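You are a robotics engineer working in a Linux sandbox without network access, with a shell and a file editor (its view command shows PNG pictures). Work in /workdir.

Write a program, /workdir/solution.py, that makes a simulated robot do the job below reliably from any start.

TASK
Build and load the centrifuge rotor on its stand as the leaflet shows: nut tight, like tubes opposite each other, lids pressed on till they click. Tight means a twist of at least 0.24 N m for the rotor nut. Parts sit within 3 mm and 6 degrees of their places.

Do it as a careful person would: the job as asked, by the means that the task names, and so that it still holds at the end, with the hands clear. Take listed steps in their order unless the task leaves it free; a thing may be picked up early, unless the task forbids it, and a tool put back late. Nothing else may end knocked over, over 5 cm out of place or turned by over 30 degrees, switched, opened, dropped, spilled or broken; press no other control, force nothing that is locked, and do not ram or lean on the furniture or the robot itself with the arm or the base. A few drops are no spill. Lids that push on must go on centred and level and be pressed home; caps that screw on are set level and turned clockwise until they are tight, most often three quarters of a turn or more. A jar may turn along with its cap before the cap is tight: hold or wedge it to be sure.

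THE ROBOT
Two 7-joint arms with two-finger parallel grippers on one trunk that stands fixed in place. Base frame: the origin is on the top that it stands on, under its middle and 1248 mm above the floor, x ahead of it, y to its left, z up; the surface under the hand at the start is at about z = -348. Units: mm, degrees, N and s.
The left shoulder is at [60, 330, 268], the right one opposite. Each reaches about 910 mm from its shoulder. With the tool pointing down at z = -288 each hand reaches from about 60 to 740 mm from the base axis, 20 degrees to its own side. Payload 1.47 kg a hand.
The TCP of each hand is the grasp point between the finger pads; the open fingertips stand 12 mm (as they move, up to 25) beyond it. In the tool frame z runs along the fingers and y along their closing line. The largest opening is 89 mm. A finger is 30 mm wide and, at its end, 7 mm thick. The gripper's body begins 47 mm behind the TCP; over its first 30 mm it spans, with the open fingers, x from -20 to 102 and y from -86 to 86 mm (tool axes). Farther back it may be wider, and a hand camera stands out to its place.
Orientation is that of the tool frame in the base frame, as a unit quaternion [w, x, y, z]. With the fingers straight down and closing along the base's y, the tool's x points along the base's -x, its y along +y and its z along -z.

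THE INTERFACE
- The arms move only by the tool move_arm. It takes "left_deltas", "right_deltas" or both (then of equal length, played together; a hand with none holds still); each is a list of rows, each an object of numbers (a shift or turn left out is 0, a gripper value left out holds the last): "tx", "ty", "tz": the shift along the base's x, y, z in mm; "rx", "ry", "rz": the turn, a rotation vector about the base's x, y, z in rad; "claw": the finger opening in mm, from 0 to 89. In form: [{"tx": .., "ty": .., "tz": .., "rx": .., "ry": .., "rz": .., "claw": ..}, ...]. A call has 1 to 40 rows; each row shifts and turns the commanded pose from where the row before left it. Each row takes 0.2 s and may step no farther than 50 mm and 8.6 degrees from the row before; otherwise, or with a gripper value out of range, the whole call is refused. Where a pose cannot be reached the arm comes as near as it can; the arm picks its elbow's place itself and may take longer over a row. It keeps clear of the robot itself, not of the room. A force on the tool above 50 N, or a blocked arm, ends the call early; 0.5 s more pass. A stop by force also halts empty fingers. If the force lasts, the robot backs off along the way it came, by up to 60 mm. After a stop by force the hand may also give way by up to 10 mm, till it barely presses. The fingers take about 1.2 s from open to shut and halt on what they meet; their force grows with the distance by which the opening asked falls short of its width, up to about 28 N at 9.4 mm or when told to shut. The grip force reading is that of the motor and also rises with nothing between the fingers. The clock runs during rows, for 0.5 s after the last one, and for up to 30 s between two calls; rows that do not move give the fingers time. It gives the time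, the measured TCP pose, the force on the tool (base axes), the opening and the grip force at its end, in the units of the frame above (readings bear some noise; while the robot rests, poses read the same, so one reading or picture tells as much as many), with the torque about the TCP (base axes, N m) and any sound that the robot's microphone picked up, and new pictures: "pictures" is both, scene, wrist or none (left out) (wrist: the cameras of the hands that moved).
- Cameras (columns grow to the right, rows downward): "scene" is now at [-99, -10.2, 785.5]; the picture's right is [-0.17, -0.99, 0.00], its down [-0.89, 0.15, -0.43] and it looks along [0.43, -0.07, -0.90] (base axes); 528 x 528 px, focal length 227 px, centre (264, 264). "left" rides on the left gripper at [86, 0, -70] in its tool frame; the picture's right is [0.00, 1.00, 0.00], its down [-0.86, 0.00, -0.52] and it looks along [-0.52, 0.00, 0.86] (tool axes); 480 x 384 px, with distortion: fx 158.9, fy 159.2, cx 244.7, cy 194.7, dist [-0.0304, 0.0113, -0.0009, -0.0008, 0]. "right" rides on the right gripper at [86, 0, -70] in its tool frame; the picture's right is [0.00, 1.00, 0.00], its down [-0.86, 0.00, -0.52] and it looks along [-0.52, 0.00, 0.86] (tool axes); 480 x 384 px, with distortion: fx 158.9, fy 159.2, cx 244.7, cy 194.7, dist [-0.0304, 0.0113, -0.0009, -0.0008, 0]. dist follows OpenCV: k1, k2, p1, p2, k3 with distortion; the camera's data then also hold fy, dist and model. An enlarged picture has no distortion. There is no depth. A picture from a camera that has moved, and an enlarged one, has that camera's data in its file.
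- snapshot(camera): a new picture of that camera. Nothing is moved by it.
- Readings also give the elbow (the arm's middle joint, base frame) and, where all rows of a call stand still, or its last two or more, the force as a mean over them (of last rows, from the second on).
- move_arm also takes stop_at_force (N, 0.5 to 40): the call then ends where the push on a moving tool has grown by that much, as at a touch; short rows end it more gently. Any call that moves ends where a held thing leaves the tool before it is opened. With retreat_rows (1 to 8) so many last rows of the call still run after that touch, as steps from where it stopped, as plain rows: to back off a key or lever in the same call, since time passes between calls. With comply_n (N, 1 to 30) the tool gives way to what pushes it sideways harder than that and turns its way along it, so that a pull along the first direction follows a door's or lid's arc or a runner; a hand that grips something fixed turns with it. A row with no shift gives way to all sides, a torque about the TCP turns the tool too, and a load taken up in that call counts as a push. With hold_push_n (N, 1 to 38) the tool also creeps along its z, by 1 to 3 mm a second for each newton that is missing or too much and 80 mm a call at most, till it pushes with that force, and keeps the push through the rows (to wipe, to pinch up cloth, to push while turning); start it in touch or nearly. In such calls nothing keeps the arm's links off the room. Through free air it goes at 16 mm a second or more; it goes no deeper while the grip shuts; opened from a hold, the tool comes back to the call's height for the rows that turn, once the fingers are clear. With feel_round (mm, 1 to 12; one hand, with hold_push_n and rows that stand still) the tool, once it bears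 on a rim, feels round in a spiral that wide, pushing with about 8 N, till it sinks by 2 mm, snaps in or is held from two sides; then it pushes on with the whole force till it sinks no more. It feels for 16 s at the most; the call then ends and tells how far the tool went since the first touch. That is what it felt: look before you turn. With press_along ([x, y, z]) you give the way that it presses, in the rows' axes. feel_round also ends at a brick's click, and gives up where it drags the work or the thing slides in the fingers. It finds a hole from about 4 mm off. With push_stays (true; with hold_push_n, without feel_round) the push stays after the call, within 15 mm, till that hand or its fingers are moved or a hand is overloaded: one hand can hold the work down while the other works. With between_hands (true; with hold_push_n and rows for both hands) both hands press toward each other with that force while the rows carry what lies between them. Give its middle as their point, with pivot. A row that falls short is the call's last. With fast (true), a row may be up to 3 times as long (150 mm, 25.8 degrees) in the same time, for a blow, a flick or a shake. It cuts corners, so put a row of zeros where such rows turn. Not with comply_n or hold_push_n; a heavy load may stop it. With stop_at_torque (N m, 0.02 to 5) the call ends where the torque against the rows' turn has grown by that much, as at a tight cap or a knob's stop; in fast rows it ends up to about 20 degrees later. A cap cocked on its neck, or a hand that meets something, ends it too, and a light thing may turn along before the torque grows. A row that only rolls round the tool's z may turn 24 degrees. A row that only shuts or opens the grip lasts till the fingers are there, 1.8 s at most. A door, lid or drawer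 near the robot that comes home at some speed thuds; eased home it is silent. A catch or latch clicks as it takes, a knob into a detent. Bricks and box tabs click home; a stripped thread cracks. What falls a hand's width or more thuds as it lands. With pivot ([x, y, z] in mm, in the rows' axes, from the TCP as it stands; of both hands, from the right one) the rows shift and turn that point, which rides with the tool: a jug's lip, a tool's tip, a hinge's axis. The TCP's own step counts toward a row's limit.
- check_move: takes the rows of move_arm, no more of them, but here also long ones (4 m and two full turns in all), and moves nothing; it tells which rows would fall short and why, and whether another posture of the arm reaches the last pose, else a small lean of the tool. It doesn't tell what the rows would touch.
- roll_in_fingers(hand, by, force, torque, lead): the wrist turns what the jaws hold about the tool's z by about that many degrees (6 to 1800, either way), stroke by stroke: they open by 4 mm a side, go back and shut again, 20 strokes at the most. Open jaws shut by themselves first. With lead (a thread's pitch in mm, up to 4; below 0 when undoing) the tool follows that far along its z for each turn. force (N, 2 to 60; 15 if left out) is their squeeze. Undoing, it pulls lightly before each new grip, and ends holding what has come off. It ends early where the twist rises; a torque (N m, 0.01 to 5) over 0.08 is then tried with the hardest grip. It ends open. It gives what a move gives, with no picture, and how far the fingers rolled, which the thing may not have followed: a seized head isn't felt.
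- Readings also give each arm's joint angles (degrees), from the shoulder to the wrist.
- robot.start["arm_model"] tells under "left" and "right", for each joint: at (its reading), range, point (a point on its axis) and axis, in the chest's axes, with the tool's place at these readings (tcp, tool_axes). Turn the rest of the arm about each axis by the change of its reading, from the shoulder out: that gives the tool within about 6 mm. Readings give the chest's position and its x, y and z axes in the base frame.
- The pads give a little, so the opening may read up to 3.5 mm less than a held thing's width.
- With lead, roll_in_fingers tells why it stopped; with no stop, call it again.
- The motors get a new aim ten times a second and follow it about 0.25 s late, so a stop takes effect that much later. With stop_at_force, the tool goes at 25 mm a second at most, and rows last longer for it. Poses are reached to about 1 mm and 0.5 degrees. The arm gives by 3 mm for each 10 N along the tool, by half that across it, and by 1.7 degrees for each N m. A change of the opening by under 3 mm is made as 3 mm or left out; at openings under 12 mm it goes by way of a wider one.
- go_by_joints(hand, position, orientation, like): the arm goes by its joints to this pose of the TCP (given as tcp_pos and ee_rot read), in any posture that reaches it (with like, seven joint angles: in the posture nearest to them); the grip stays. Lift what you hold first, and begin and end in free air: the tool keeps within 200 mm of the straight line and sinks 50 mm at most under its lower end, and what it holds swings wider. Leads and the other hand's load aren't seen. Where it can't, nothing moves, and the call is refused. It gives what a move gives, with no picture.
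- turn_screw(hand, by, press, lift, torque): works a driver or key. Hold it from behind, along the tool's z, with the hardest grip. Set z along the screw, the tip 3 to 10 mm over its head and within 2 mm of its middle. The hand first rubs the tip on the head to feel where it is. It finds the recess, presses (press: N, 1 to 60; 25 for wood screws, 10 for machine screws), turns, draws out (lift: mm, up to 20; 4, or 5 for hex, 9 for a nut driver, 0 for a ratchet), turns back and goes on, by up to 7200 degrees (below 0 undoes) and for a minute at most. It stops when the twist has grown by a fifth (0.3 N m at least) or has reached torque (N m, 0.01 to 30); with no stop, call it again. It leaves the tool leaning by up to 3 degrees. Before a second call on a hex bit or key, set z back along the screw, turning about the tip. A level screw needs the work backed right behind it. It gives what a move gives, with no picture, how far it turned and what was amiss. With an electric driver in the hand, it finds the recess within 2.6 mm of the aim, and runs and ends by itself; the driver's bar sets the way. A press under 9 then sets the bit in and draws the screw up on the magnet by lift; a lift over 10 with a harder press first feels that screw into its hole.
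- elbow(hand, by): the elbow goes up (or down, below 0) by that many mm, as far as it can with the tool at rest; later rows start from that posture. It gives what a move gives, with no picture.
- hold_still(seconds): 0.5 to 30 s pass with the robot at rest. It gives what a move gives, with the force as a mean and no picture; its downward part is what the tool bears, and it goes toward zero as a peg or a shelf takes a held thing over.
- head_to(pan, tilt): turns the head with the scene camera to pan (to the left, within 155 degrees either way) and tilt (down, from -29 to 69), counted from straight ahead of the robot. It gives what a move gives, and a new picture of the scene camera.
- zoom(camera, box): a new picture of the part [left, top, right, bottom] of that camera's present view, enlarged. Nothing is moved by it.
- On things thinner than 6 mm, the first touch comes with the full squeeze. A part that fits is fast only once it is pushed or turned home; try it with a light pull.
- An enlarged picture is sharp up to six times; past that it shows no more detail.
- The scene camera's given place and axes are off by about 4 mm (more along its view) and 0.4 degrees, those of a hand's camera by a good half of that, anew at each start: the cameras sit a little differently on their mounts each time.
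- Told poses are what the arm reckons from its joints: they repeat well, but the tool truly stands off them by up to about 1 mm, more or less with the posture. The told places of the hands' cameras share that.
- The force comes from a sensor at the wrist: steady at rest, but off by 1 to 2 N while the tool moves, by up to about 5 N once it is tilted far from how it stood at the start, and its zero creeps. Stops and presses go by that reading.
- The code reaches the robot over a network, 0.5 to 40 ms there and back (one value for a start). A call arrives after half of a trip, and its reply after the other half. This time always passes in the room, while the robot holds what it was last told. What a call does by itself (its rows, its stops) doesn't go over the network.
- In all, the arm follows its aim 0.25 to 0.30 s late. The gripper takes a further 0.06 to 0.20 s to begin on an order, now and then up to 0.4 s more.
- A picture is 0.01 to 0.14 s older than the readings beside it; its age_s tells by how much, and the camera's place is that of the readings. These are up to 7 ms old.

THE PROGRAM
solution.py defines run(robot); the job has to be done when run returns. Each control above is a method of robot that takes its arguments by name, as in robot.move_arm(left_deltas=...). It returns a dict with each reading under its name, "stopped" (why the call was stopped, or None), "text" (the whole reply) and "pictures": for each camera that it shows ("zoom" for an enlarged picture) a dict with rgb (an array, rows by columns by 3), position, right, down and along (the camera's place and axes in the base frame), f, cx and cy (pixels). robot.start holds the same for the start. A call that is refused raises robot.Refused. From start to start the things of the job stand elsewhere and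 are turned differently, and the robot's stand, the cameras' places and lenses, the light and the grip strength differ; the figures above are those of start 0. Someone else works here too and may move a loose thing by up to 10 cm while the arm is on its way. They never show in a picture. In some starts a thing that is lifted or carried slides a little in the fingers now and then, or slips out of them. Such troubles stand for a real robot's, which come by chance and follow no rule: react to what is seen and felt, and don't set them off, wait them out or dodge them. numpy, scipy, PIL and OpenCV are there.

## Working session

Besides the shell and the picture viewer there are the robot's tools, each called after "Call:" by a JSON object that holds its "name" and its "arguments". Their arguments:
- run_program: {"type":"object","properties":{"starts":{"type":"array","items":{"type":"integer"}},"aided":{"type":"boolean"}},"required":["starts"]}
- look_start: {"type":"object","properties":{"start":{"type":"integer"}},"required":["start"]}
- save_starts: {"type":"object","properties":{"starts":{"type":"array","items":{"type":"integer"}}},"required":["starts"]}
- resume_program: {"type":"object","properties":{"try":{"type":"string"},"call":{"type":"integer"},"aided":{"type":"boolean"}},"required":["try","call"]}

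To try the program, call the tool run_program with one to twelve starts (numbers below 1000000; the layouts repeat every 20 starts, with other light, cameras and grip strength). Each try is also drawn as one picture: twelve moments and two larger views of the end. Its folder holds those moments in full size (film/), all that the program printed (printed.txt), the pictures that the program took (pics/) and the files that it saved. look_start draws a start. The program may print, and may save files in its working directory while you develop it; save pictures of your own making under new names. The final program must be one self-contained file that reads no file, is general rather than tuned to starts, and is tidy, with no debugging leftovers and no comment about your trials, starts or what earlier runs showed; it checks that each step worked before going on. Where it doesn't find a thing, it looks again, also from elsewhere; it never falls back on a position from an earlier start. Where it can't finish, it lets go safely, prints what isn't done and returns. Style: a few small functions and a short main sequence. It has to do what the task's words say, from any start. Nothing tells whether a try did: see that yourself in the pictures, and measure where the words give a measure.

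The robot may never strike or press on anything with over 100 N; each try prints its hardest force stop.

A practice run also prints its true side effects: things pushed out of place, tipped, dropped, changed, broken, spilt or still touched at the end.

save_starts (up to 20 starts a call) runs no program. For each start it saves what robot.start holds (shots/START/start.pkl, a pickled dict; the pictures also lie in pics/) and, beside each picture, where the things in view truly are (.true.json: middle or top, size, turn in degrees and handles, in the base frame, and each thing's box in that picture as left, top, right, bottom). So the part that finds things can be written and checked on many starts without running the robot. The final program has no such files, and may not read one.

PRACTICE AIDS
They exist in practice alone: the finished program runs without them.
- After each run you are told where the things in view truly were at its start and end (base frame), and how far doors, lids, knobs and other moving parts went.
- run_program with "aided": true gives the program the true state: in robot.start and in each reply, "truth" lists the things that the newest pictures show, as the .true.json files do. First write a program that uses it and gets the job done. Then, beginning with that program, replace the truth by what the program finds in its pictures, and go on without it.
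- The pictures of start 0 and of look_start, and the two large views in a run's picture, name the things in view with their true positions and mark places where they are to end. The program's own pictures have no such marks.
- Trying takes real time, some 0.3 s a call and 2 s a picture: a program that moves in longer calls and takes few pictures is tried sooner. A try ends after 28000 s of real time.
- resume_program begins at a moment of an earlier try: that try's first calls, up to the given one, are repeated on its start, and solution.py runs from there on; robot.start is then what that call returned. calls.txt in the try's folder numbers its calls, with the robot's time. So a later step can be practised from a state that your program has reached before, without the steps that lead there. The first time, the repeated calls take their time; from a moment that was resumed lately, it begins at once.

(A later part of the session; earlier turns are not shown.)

View /workdir/view/m.png

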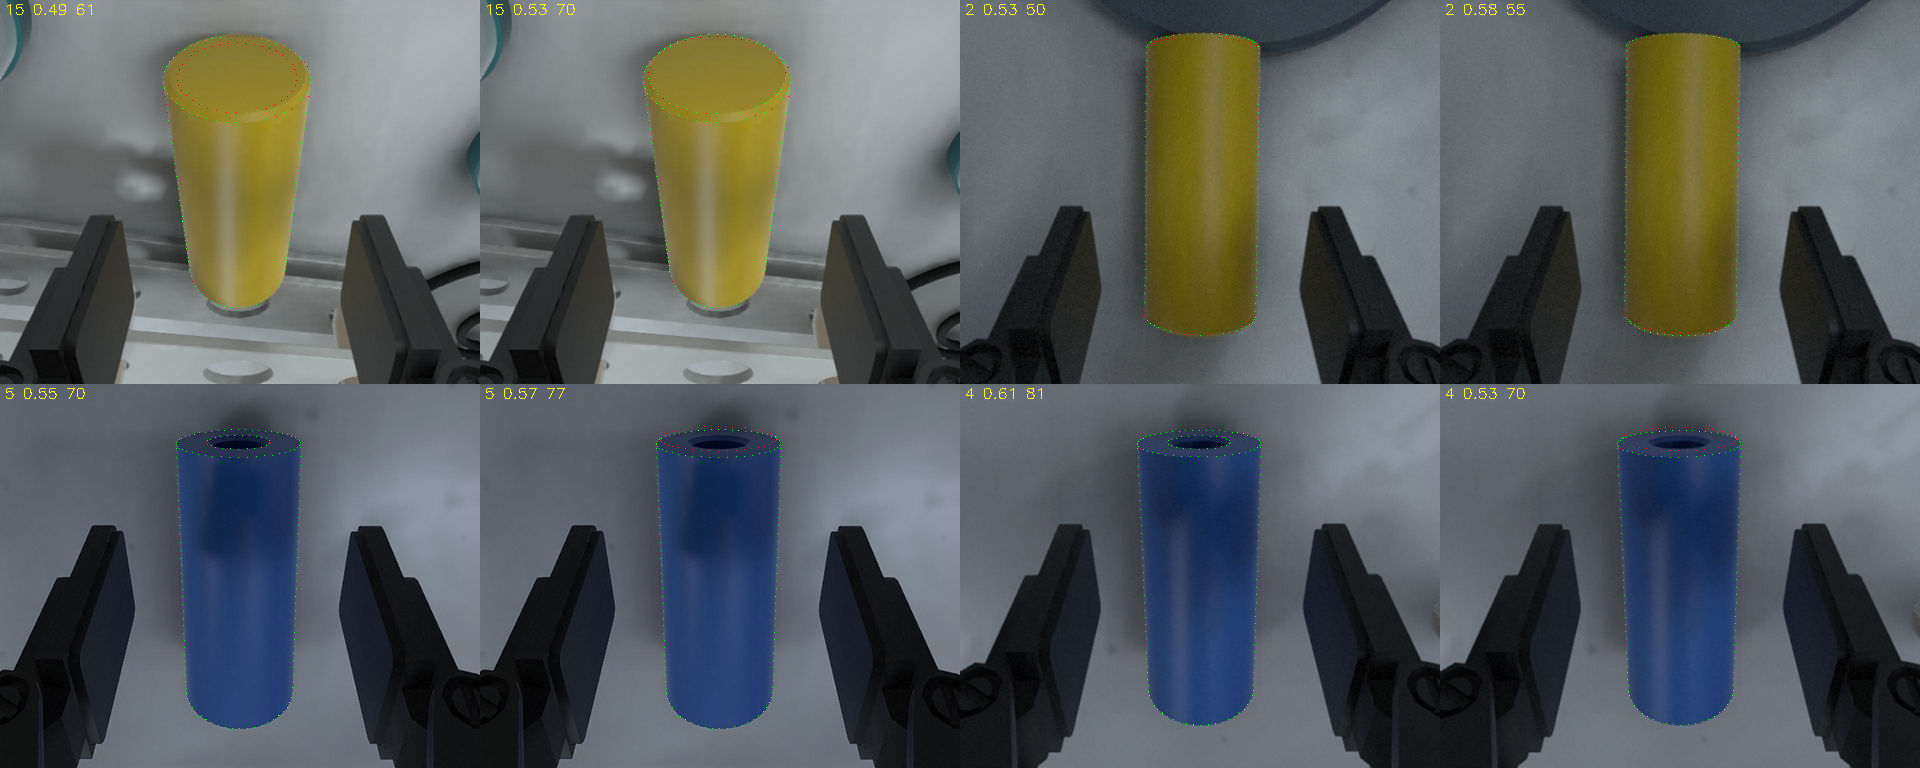

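```bash
cd /workdir && ls && wc -l src/*.py
```

```text
base.py
build.py
core.py
dev
dl.py
ed.py
kin.py
lg.py
meas.py
mk.sh
mont.py
pics
runs
shots
show.py
slides.py
solution.py
src
src_v1
start0
t.py
t_b.py
t_b2.py
t_b3.py
t_b4.py
t_b5.py
t_b6.py
t_big.py
t_cal.py
t_cal2.py
t_close.py
t_col.py
t_det.py
t_det2.py
t_dims.py
t_edge.py
t_flip.py
t_held.py
t_lie.py
t_obs.py
t_plan.py
t_ref.py
t_route.py
t_scene.py
t_sim.py
view
   83 src/a_geometry.py
  413 src/b_view.py
  302 src/d_arm.py
  257 src/e_bench.py
  372 src/f_job.py
 1427 total
```

```bash
cd /workdir && cat src/a_*.py src/b_*.py
```

```text
"""Builds and loads the swing-out centrifuge rotor: yoke, nut, buckets, adapters, tubes, lids.

Lengths are in mm. Poses are 4 x 4 matrices in the base frame. A part's frame has its origin in
the middle of the part's foot and its z along the part's axis.
"""
from contextlib import suppress
from dataclasses import dataclass
from functools import cache
from itertools import combinations, pairwise, product

import cv2
import numpy as np
from scipy.ndimage import gaussian_filter, gaussian_filter1d, maximum_filter, maximum_filter1d, minimum_filter
from scipy.optimize import least_squares
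from scipy.sparse.csgraph import dijkstra
from scipy.spatial.transform import Rotation

X, Y, Z = np.eye(3)
inverse = np.linalg.inv


class Setback(Exception):
    """A step did not work out; it may be tried again."""


class Defeat(Exception):
    """The job can't be finished."""


# ---------------------------------------------------------------- poses

def frame(rotation=np.eye(3), position=(0, 0, 0)):
    pose = np.eye(4)
    pose[:3, :3], pose[:3, 3] = rotation, position
    return pose


def shift(x=0, y=0, z=0):
    return frame(position=(x, y, z))


def turn(axis, degrees):
    return frame(Rotation.from_rotvec(np.asarray(axis) * degrees, degrees=True).as_matrix())


def twist(values):
    """The pose made of a shift (three values) and a rotation vector in degrees (three more)."""
    return frame(Rotation.from_rotvec(values[3:], degrees=True).as_matrix(), values[:3])


def pointing_down(yaw, lean=0):
    """Tool axes with the camera toward `yaw`, leaning about the closing line."""
    return turn(Z, yaw) @ turn(X, 180) @ turn(Y, lean)


def apply(pose, points):
    return np.asarray(points, float) @ pose[:3, :3].T + pose[:3, 3]


def at(pose, position):
    return frame(pose[:3, :3], position)


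def angle(a, b):
    return np.degrees(np.arccos(np.clip(a @ b, -1, 1)))


def bearing(direction):
    return np.degrees(np.arctan2(direction[1], direction[0]))


def apart(a, b):
    """Distance between two poses as seen from above."""
    return np.linalg.norm(a[:2, 3] - b[:2, 3])


def aligned(goal, pose, symmetry=0):
    """`goal`, turned about its axis as near to `pose` as the symmetry allows."""
    local = inverse(goal) @ pose
    yaw = np.degrees(np.arctan2(local[1, 0] - local[0, 1], local[0, 0] + local[1, 1]))
    return goal @ turn(Z, round(yaw / symmetry) * symmetry if symmetry else yaw)


# ---------------------------------------------------------------- the parts' shapes

def cylinder(radius, foot, top):
    return np.array([-radius, -radius, foot, radius, radius, top, 1.0])


def block(xs, ys, zs):
    return np.array([min(xs), min(ys), min(zs), max(xs), max(ys), max(zs), 0.0])


def yoke_solids():
    prongs = [((s * a, s * b), (t * 26.5, t * 35), (0, top))
              for s in (-1, 1) for t in (-1, 1) for a, b, top in ((36, 65.5, 16), (65.5, 77.5, 8), (77.5, 87, 16))]
    return [block((-36, 36), (-36, 36), (0, 16)), cylinder(18, 16, 28),
            *(block(x, y, z) for x, y, z in prongs), *(block(y, x, z) for x, y, z in prongs)]


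def finger_solids(opening):
    tip, pad = finger_reach(opening), opening / 2
    fingers = [block((-17, 17), (s * (pad - 1), s * (pad + thick)), (-50, tip - back))
               for s in (-1, 1) for thick, back in ((9, -1), (17, 8), (48, 38))]
    return [*fingers, block((-30, 30), (-55, 55), (-150, -46))]


@dataclass(eq=False)
class Shape:
    """A kind of part: what it looks like and how it is held.

    `rings` are further edges and `paint` circles of the part's colour, each as (radius, height).
    `hold` is the height of the fingertips in a grip and `width` the opening there. `waist` is the
    height at which it is taken when it has fallen over.
    """
    name: str
    height: float
    radius: float
    solids: list
    clear: list = ()
    rings: list = ()
    colour: str = ""
    paint: list = ()
    symmetry: float = 0
    width: float = 0
    hold: float = 0
    waist: float = 0

    @property
    def bulk(self):
        return [*self.solids, *self.clear]

    def resting(self, tilt):
        """Its pose on the plane z = 0, tipped toward x by 0, 90 or 180 degrees, with its middle over the origin."""
        return shift(z=self.radius if tilt == 90 else self.height / 2) @ turn(Y, tilt) @ shift(z=-self.height / 2)


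STAND = Shape("stand", 128, 85, [cylinder(85, 0, 12.7), cylinder(16, 13, 84), block((-7, 7), (-7, 7), (84, 104)),
                                 cylinder(4, 110, 126.7)],
              rings=[(3, 128)], colour="dark", paint=[(70, 13)], symmetry=90)
YOKE = Shape("yoke", 28, 94, yoke_solids(), colour="dark", paint=[(33, 16), (14, 28)], symmetry=90, width=72, hold=3)
NUT = Shape("nut", 20, 17, [cylinder(17, 4, 20), cylinder(11.2, 0, 4)], rings=[(4.2, 20), (5.1, 0)],
            colour="red", paint=[(14, 20), (17, 12)], width=34, hold=4, waist=21)
BUCKET = Shape("bucket", 88, 24, [cylinder(24, 3, 88), *(block((-4, 4), (24 * s, 36 * s), (64, 72)) for s in (-1, 1))],
               rings=[(20.7, 87.5), (21, 0)], colour="dark", paint=[(18, 87.7)], symmetry=180, width=48, hold=74.5, waist=32)
SLIM_ADAPTER = Shape("slim adapter", 96, 20, [cylinder(20, 1.5, 96)], rings=[(10.2, 96), (8.7, 94.5), (18.6, 0)],
                     colour="blue", paint=[(17, 96), (20, 70), (20, 20)], width=40, hold=86.5, waist=68)
WIDE_ADAPTER = Shape("wide adapter", 96, 20, [cylinder(20, 1.5, 96)], rings=[(16.2, 96), (14.7, 94.5), (18.6, 0)],
                     colour="yellow", paint=[(18, 96), (20, 70), (20, 20)], width=40, hold=86.5, waist=68)
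SLIM_TUBE = Shape("slim tube", 119, 11, [cylinder(11, 108.5, 117.7)], clear=[cylinder(8, 55, 108)], rings=[(10, 119)],
                  colour="blue", paint=[(9, 119), (3, 119), (11, 113)], width=22, hold=103, waist=113)
WIDE_TUBE = Shape("wide tube", 115, 17, [cylinder(17, 104.3, 113.7)], clear=[cylinder(14, 0.8, 104)], rings=[(16, 115)],
                  colour="yellow", paint=[(15, 115), (6, 115), (17, 109)], width=34, hold=99, waist=109)
LID = Shape("lid", 53, 27, [cylinder(27, 0, 8.8)], clear=[cylinder(25.5, 8.8, 50)], rings=[(22.4, 8.8), (23, 53)],
            colour="teal", paint=[(27, 5)], width=51, hold=28, waist=36)
KIT = {YOKE: 1, NUT: 1, BUCKET: 4, SLIM_ADAPTER: 2, WIDE_ADAPTER: 2, SLIM_TUBE: 2, WIDE_TUBE: 2, LID: 4}
LIKELY = 0.25
RACK_FLOOR = 5
CELL = 1.6


@dataclass(eq=False)
class Part:
    """A shape at a pose, and how well a picture bore it out: as a share, and weighed by the edges in view."""
    shape: Shape
    pose: np.ndarray
    rating: float = 0
    evidence: float = 0

    def middle(self):
        return apply(self.pose, self.shape.height / 2 * Z)

    def ends(self):
        """Its pose, and that with top and foot swapped."""
        return [self.pose] + [self.pose @ shift(z=self.shape.height) @ turn(Y, 180)] * (self.shape is not YOKE)

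    def tilt(self):
        """0 if it stands upright, 90 if it lies on its side and 180 if it stands on its head."""
        return 90 * round(angle(self.pose[:3, 2], Z) / 90)

    def posts(self):
        """Upright cylinders (x, y, radius, top) that cover the part."""
        found, slant = [], np.hypot(*self.pose[:2, 2])
        for solid in self.shape.bulk:
            middle, half = (solid[3:5] + solid[:2]) / 2, (solid[3:5] - solid[:2]) / 2
            radius = half[0] if solid[6] else np.hypot(*half)
            for height in np.linspace(solid[5], solid[2], 5):
                x, y, z = apply(self.pose, [*middle, height])
                found.append((x, y, radius, z + radius * slant))
        return found[::5] if self.pose[2, 2] > 0.99 else found


def likeliest(parts):
    return max(parts, key=lambda part: part.evidence)


def line(start, end, spacing=3):
    start, end = np.array(start, float), np.array(end, float)
    count = int(np.linalg.norm(end - start) / spacing) + 1
    points = start + (np.arange(count)[:, None] + 0.5) / count * (end - start)
    return np.hstack([points, np.tile((end - start) / np.linalg.norm(end - start), (count, 1))])


def ring(radius, height):
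    a = np.linspace(0, 2 * np.pi, int(np.clip(2.5 * radius, 20, 100)), endpoint=False)
    return np.column_stack([radius * np.cos(a), radius * np.sin(a), height + 0 * a, -np.sin(a), np.cos(a), 0 * a])


@cache
def creases(shape):
    """Points (and directions) along the edges that don't depend on where the shape is seen from."""
    found = [ring(*r) for r in shape.rings]
    for solid in shape.bulk:
        if solid[6]:
            found += [ring(solid[3], solid[2]), ring(solid[3], solid[5])]
        else:
            corners = list(product(*solid[:6].reshape(2, 3).T))
            found += [line(corners[i], corners[i | bit], 4) for i in range(8) for bit in (1, 2, 4) if not i & bit]
    return np.vstack(found)


def outline(shape, eye):
    """The edges of a shape that can be seen from `eye`, in the shape's frame."""
    found = [creases(shape)]
    for solid in shape.bulk:
        radius = solid[3]
        if solid[6] and np.hypot(*eye[:2]) > radius:
            for a in np.radians(bearing(eye)) + np.arccos(radius / np.hypot(*eye[:2])) * np.array([-1, 1]):
                x, y = radius * np.cos(a), radius * np.sin(a)
                found.append(line((x, y, solid[2]), (x, y, solid[5])))
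    edges = np.vstack(found)
    return edges[~hidden(edges[:, :3], eye, shape.solids)]


def paint_facing(shape, eye):
    points = np.vstack([ring(*circle)[:, :3] for circle in shape.paint])
    return points[~hidden(points, eye, shape.solids)]


@cache
def footprints(shape, yaw):
    """Top views of the shape as it lies on its side: of all of it, and of its coloured body."""
    reach, back = int((shape.height / 2 + 28) / CELL), inverse(turn(Z, yaw) @ shape.resting(90))
    grid = np.pad(CELL * np.mgrid[-reach:reach + 1, -reach:reach + 1].T, ((0, 0), (0, 0), (0, 1)))
    covered = [hidden(apply(back, grid.reshape(-1, 3)), apply(back, 1e4 * Z), solids).reshape(grid.shape[:2])
               for solids in (shape.bulk, shape.solids)]
    return [gaussian_filter(cover / cover.sum(), 2).astype(np.float32) for cover in covered]


def hidden(points, eye, solids):
    """Which points have one of the solids between them and the eye."""
    if not len(solids):
        return np.zeros(len(points), bool)
    solids, way = np.array(solids)[:, None], eye - points
    way = way / np.linalg.norm(way, axis=1, keepdims=True) + 1e-9
    a, b = (solids[..., :3] - points) / way, (solids[..., 3:6] - points) / way
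    enter, leave = np.minimum(a, b).max(2).clip(0), np.maximum(a, b).min(2)
    flat = (way[:, :2] ** 2).sum(1)
    nearest = -(points[:, :2] * way[:, :2]).sum(1) / flat
    half = np.sqrt((nearest ** 2 - ((points[:, :2] ** 2).sum(1) - solids[..., 3] ** 2) / flat).clip(0))
    half = np.where(solids[..., 6], half, np.inf)
    return (np.minimum(leave, nearest + half) - np.maximum(enter, nearest - half) > 1).any(0)


# ---------------------------------------------------------------- pictures

def camera_pose(picture):
    return frame(np.column_stack([picture[name] for name in ("right", "down", "along")]), picture["position"])


def zoom_box(camera, lens, size, point, radius):
    """The part of a camera's view that shows what lies within `radius` of the point."""
    (f, cx, cy), (x, y, z) = lens, apply(inverse(camera), point)
    half = np.array(size) / size[1] * np.clip(f * radius / z, size[1] / 12, size[1] / 2)
    middle = np.clip([cx + f * x / z, cy + f * y / z], half, size - half)
    return [*(middle - half).tolist(), *(middle + half).tolist()]


def sample(image, pixels):
    pixels = pixels.astype(np.float32)
    return cv2.remap(image, pixels[..., 0], pixels[..., 1], cv2.INTER_LINEAR, borderMode=cv2.BORDER_REPLICATE)


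def ramp(value, none, full):
    return ((value - none) / (full - none)).clip(0, 1)


def colour_maps(tone):
    """How far each pixel has each of the parts' colours, taking the picture's bright half as white."""
    light = tone.mean(2)
    r, g, b = np.moveaxis(tone - np.median(tone[light > np.median(light)], axis=0), 2, 0)
    grey = ramp(np.abs(b - g), 0.3, 0.2) * ramp(np.abs(r - g), 0.35, 0.25)
    return {"red": ramp(r - g, 0.25, 0.45) * ramp(g - b, 0.45, 0.3), "blue": ramp(b - g, 0.22, 0.36),
            "yellow": ramp(g - b, 0.35, 0.55), "teal": ramp(g - r - np.abs(b - g), 0.04, 0.16),
            "dark": ramp(g, -0.35, -0.7) * grey}


class View:
    """An undistorted picture, its camera, and the solids known to stand in the line of sight."""

    def __init__(self, picture, correction=np.eye(4)):
        self.told = camera_pose(picture)
        self.pose = self.told @ correction
        self.f, self.centre = picture["f"], np.array([picture["cx"], picture["cy"]]) - 0.5
        self.size = np.array(picture["rgb"].shape[1::-1])
        self.tone = cv2.GaussianBlur(picture["rgb"].astype(np.float32), (0, 0), 0.8)
        steps = np.linalg.norm(self.tone[:, 2:] - self.tone[:, :-2], axis=2) / 2
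        self.noise = max(0.45, 1.3 * np.median(steps))
        self.colours, self.blockers = colour_maps(np.log(self.tone + 12)), []

    def project(self, points):
        local = apply(inverse(self.pose), points)
        return self.centre + self.f * local[..., :2] / local[..., 2:].clip(1)

    def within(self, pixels):
        return ((pixels > 3) & (pixels < self.size - 4)).all(-1)

    def shows(self, points):
        seen = self.within(self.project(points))
        for pose, solids in self.blockers:
            back = inverse(pose)
            seen &= ~hidden(apply(back, points), apply(back, self.pose[:3, 3]), solids)
        return seen

    def edges(self, shape, pose):
        """The visible edge points of a shape at a pose, their pixels and the edges' normals there."""
        eye = apply(inverse(pose), self.pose[:3, 3])
        edges = outline(shape, eye)
        edges = edges[self.shows(apply(pose, edges[:, :3]))]
        points = apply(pose, edges[:, :3])
        pixels = self.project(points)
        along = self.project(apply(pose, edges[:, :3] + 0.1 * edges[:, 3:])) - pixels
        return points, pixels, along[:, ::-1] * [1, -1] / (np.linalg.norm(along, axis=1, keepdims=True) + 1e-9)

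    def contrast(self, pixels, normals, reach):
        """Edge strength at each pixel offset from -reach to reach along the normals."""
        lines = pixels[:, None] + np.arange(-reach - 1, reach + 2)[:, None] * normals[:, None]
        along = (normals[:, ::-1] * [1, -1])[:, None]
        tone = sum(sample(self.tone, lines + k * along) for k in (-2, 0, 2)) / 3
        return np.linalg.norm(tone[:, 2:] - tone[:, :-2], axis=2) / 2

    def ridges(self, pixels, normals, reach):
        """As `contrast`, but from 0 to 1 and only where the strength peaks."""
        strength = self.contrast(pixels, normals, reach + 3)
        peak = (strength[:, 3:-3] - (strength[:, :-6] + strength[:, 6:]) / 4 - 0.5 * self.noise).clip(0)
        return peak / (peak + 1.5 * self.noise) * (strength[:, 3:-3] / maximum_filter1d(strength + 1e-9, 3)[:, 3:-3]) ** 2

    def offsets(self, pixels, normals):
        """How far along the normals the nearest real edges lie, and how much to trust each."""
        strength = self.contrast(pixels, normals, 3)
        before, here, after = strength[:, :-2], strength[:, 1:-1], strength[:, 2:]
        trust = ((here >= before) & (here > after)) * (1 - 1.5 * self.noise / (here + 1e-9)).clip(0)
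        fine = np.arange(-2, 3) + (after - before) / (4 * here - 2 * before - 2 * after).clip(1e-9)
        best = np.arange(len(pixels)), (trust / (1 + fine ** 2)).argmax(1)
        return fine[best].clip(-3, 3), trust[best]

    def support(self, shape, pose):
        """The share of a shape's visible edges that the picture bears out, and their number."""
        _, pixels, normals = self.edges(shape, pose)
        if len(pixels) < 12:
            return 0, 0
        offsets, trust = self.offsets(pixels, normals)
        return (trust * np.exp(-offsets ** 2 / 2)).mean(), len(pixels)

    def fit(self, shape, pose, spread, pivot=None):
        """Moves a shape onto its edges in the picture.

        `spread` bounds the search: three shifts and three turns, in the axes of the frame `pivot`.
        """
        pivot = shift(*pose[:3, 3]) if pivot is None else pivot
        spread, moved = np.array(spread, float), np.zeros(6)

        def placed(values):
            return pivot @ twist(values * spread) @ inverse(pivot) @ pose

        for scale in (1, 0.3, 0, 0, 0):
            now = placed(moved)
            points, pixels, normals = self.edges(shape, now)
            if len(points) < 12:
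                break
            nudged = [apply(placed(moved + 0.01 * unit) @ inverse(now), points) for unit in np.eye(6)]
            rates = np.array([((self.project(p) - pixels) * normals).sum(1) / 0.01 for p in nudged])
            if scale:
                moved += scale * self.search(pixels, normals, scale * rates)
            else:
                offsets, trust = self.offsets(pixels, normals)
                weighted = rates * trust / (1 + (offsets / 0.7) ** 2)
                moved += np.linalg.solve(weighted @ rates.T + 4 * np.eye(6), weighted @ offsets - 4 * moved)
        return placed(moved)

    def search(self, pixels, normals, rates):
        """The mix of motions (each from -1 to 1) that brings the most points onto edges."""
        reach = int(min(np.linalg.norm(rates, axis=0).max() * 1.3, 90)) + 3
        ridges, rows = self.ridges(pixels, normals, reach), np.arange(len(pixels))
        random = np.random.default_rng(0)
        best, width = np.zeros((1, 6)), 1
        for slack in (1 + reach // 14, 1 + reach // 28, 1, 0):
            eased = gaussian_filter1d(maximum_filter1d(ridges, 2 * slack + 1), 0.5 + slack / 2)
            tries = np.vstack([best, best[np.arange(1500) % len(best)] + random.uniform(-width, width, (1500, 6))])
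            tries *= np.abs(rates).max(1) > 1e-6
            scores = eased[rows, (tries @ rates + reach + 0.5).astype(int).clip(0, 2 * reach)].mean(1)
            best, width = tries[np.argsort(0.02 * (tries ** 2).sum(1) - scores)[:20]], width * 0.3
        return best[0]

    def painted(self, shape, pose):
        """The share of a shape's paint that has its colour in the picture; less if much is out of sight."""
        points = apply(pose, paint_facing(shape, apply(inverse(pose), self.pose[:3, 3])))
        if not len(points):
            return 0.7
        seen = self.shows(points)
        shares = sample(self.colours[shape.colour], self.project(points)[None])[0]
        return (shares * seen).sum() / max(seen.sum(), 0.8 * len(points))

    def ground(self, z, cell):
        """A square grid of points at that z, in the middle of the view."""
        depth = (z - self.pose[2, 3]) / self.pose[2, 2]
        grid = cell * np.mgrid[-200:200, -200:200].T + apply(self.pose, depth * Z)[:2]
        return np.dstack([grid, np.full(grid.shape[:2], z)])

    def spots(self, shape, foot, tilt=0):
        """Places where the colours suggest that the shape stands on that z, best first."""
        (radius, height), rest = shape.paint[0], shift(z=foot) @ shape.resting(tilt)
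        z = apply(rest, height * Z)[2]
        cell = max(radius / 8, (z - self.pose[2, 3]) / self.pose[2, 2] * self.size[0] / self.f / 500)
        ground = self.ground(z, cell)
        pixels = self.project(ground)
        colour = sample(self.colours[shape.colour], pixels) * self.within(pixels)
        distance = np.hypot(*np.mgrid[-20:21, -20:21])
        inner, outer = (np.abs(distance - r / cell) < 0.8 for r in (radius, 1.4 * radius + 4))
        match = cv2.filter2D(colour, -1, inner / inner.sum() - outer / outer.sum())
        peaks = (match > (0.1 if shape is LID else 0.35)) & (match == maximum_filter(match, 9))
        order = np.argsort(-match[peaks] * self.shows(ground[peaks]))[:KIT.get(shape, 1) + 3]
        return [Part(shape, shift(*place[:2]) @ rest, rating)
                for place, rating in zip(ground[peaks][order], match[peaks][order])]

    def lying_spots(self, shape, bench):
        """Places where its colour, and streaks of light and shade along it, suggest that the shape lies on its side."""
        ground, eye = self.ground(bench + shape.radius, CELL), self.pose[:3, 3]
        pixels, behind = self.project(ground), eye + (ground - eye) * (eye[2] - bench) / (eye[2] - ground[0, 0, 2])
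        seen = minimum_filter(self.shows(behind.reshape(-1, 3)).reshape(ground.shape[:2]), 9)
        down, across = np.gradient(sample(self.tone, pixels), axis=(0, 1))
        grain = ((down - 1j * across) ** 2).sum(2)
        grain = seen * grain / (np.abs(grain) + 12 * self.noise ** 2)
        colour = seen * sample(self.colours[shape.colour], pixels)
        yaws, matches = np.arange(0, 360, 10), []
        for yaw in yaws:
            whole, body = footprints(shape, yaw)
            streaks = cv2.filter2D((grain * np.exp(-2j * np.radians(yaw))).real, -1, whole)
            patch = cv2.filter2D(colour, -1, body - gaussian_filter(body, 8)).clip(0)
            matches.append(streaks if shape is BUCKET else patch * (0.3 + streaks))
        match, best = np.max(matches, 0), yaws[np.argmax(matches, 0)]
        peaks = seen & (match > 0.01) & (match == maximum_filter(match, 15))
        return [Part(shape, shift(*place[:2], bench) @ turn(Z, yaw) @ shape.resting(90))
                for _, yaw, *place in sorted(zip(-match[peaks], best[peaks], *ground[peaks].T))[:4]]

    def rated(self, shape, pose):
        share, count = self.support(shape, pose)
        rating = share * self.painted(shape, pose)
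        return Part(shape, pose, rating, (rating - 0.15) * count)

    def settle(self, shape, pose, reach=7, rise=0):
        """The best fit of a resting shape within `reach` of a pose, whichever way it is turned about its axis.

        With `rise` it may rest that much higher, or askew, as on top of another thing.
        """
        if shape is YOKE:
            spread = 7, 7, 1 + rise, rise / 2, rise / 2, 10
            return likeliest(self.rated(shape, self.fit(shape, pose @ turn(Z, a), spread)) for a in range(0, 90, 15))
        lying = Part(shape, pose).tilt() == 90
        pivot = at(turn(Z, bearing(pose[:3, 2])), Part(shape, pose).middle())
        turns = (0, 1.5 + rise, 9) if lying else (rise / 2, rise / 2, 0)
        part = self.rated(shape, self.fit(shape, pose, (reach, reach, 1 + rise, *turns), pivot))
        if shape.symmetry and part.rating > 0.4 * LIKELY:
            part = likeliest(self.rated(shape, part.pose @ turn(Z, a)) for a in np.arange(0, shape.symmetry, 2.5))
            return self.rated(shape, self.fit(shape, part.pose, (1, 1, 1, 0, 0, 2), part.pose @ shift(z=shape.height / 2)))
        return part

    def covers(self, part, other):
        """Whether `other` appears where the picture is already explained by `part`."""
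        eye, back = self.pose[:3, 3], inverse(part.pose)
        beyond = eye + 3 * (apply(other.pose, other.shape.paint[0][1] * Z) - eye)
        return (part.shape.colour == other.shape.colour
                and hidden(apply(back, [beyond]), apply(back, eye), part.shape.solids)[0])

    def refutes(self, part, others):
        """Whether the picture has a clear view of the part's place and shows no such part there."""
        eye, paint = self.pose[:3, 3], apply(part.pose, ring(*part.shape.paint[0])[:, :3])
        way = eye - part.middle()
        if not self.shows(paint).all() or part.shape is LID and angle(way / np.linalg.norm(way), Z) < 25:
            return False
        for other in others:
            back = inverse(other.pose)
            if other is not part and hidden(apply(back, paint), apply(back, eye), other.shape.solids).any():
                return False
        return self.rated(part.shape, self.fit(part.shape, part.pose, (5, 5, 1, 0, 0, 4))).rating < 0.6 * LIKELY
```

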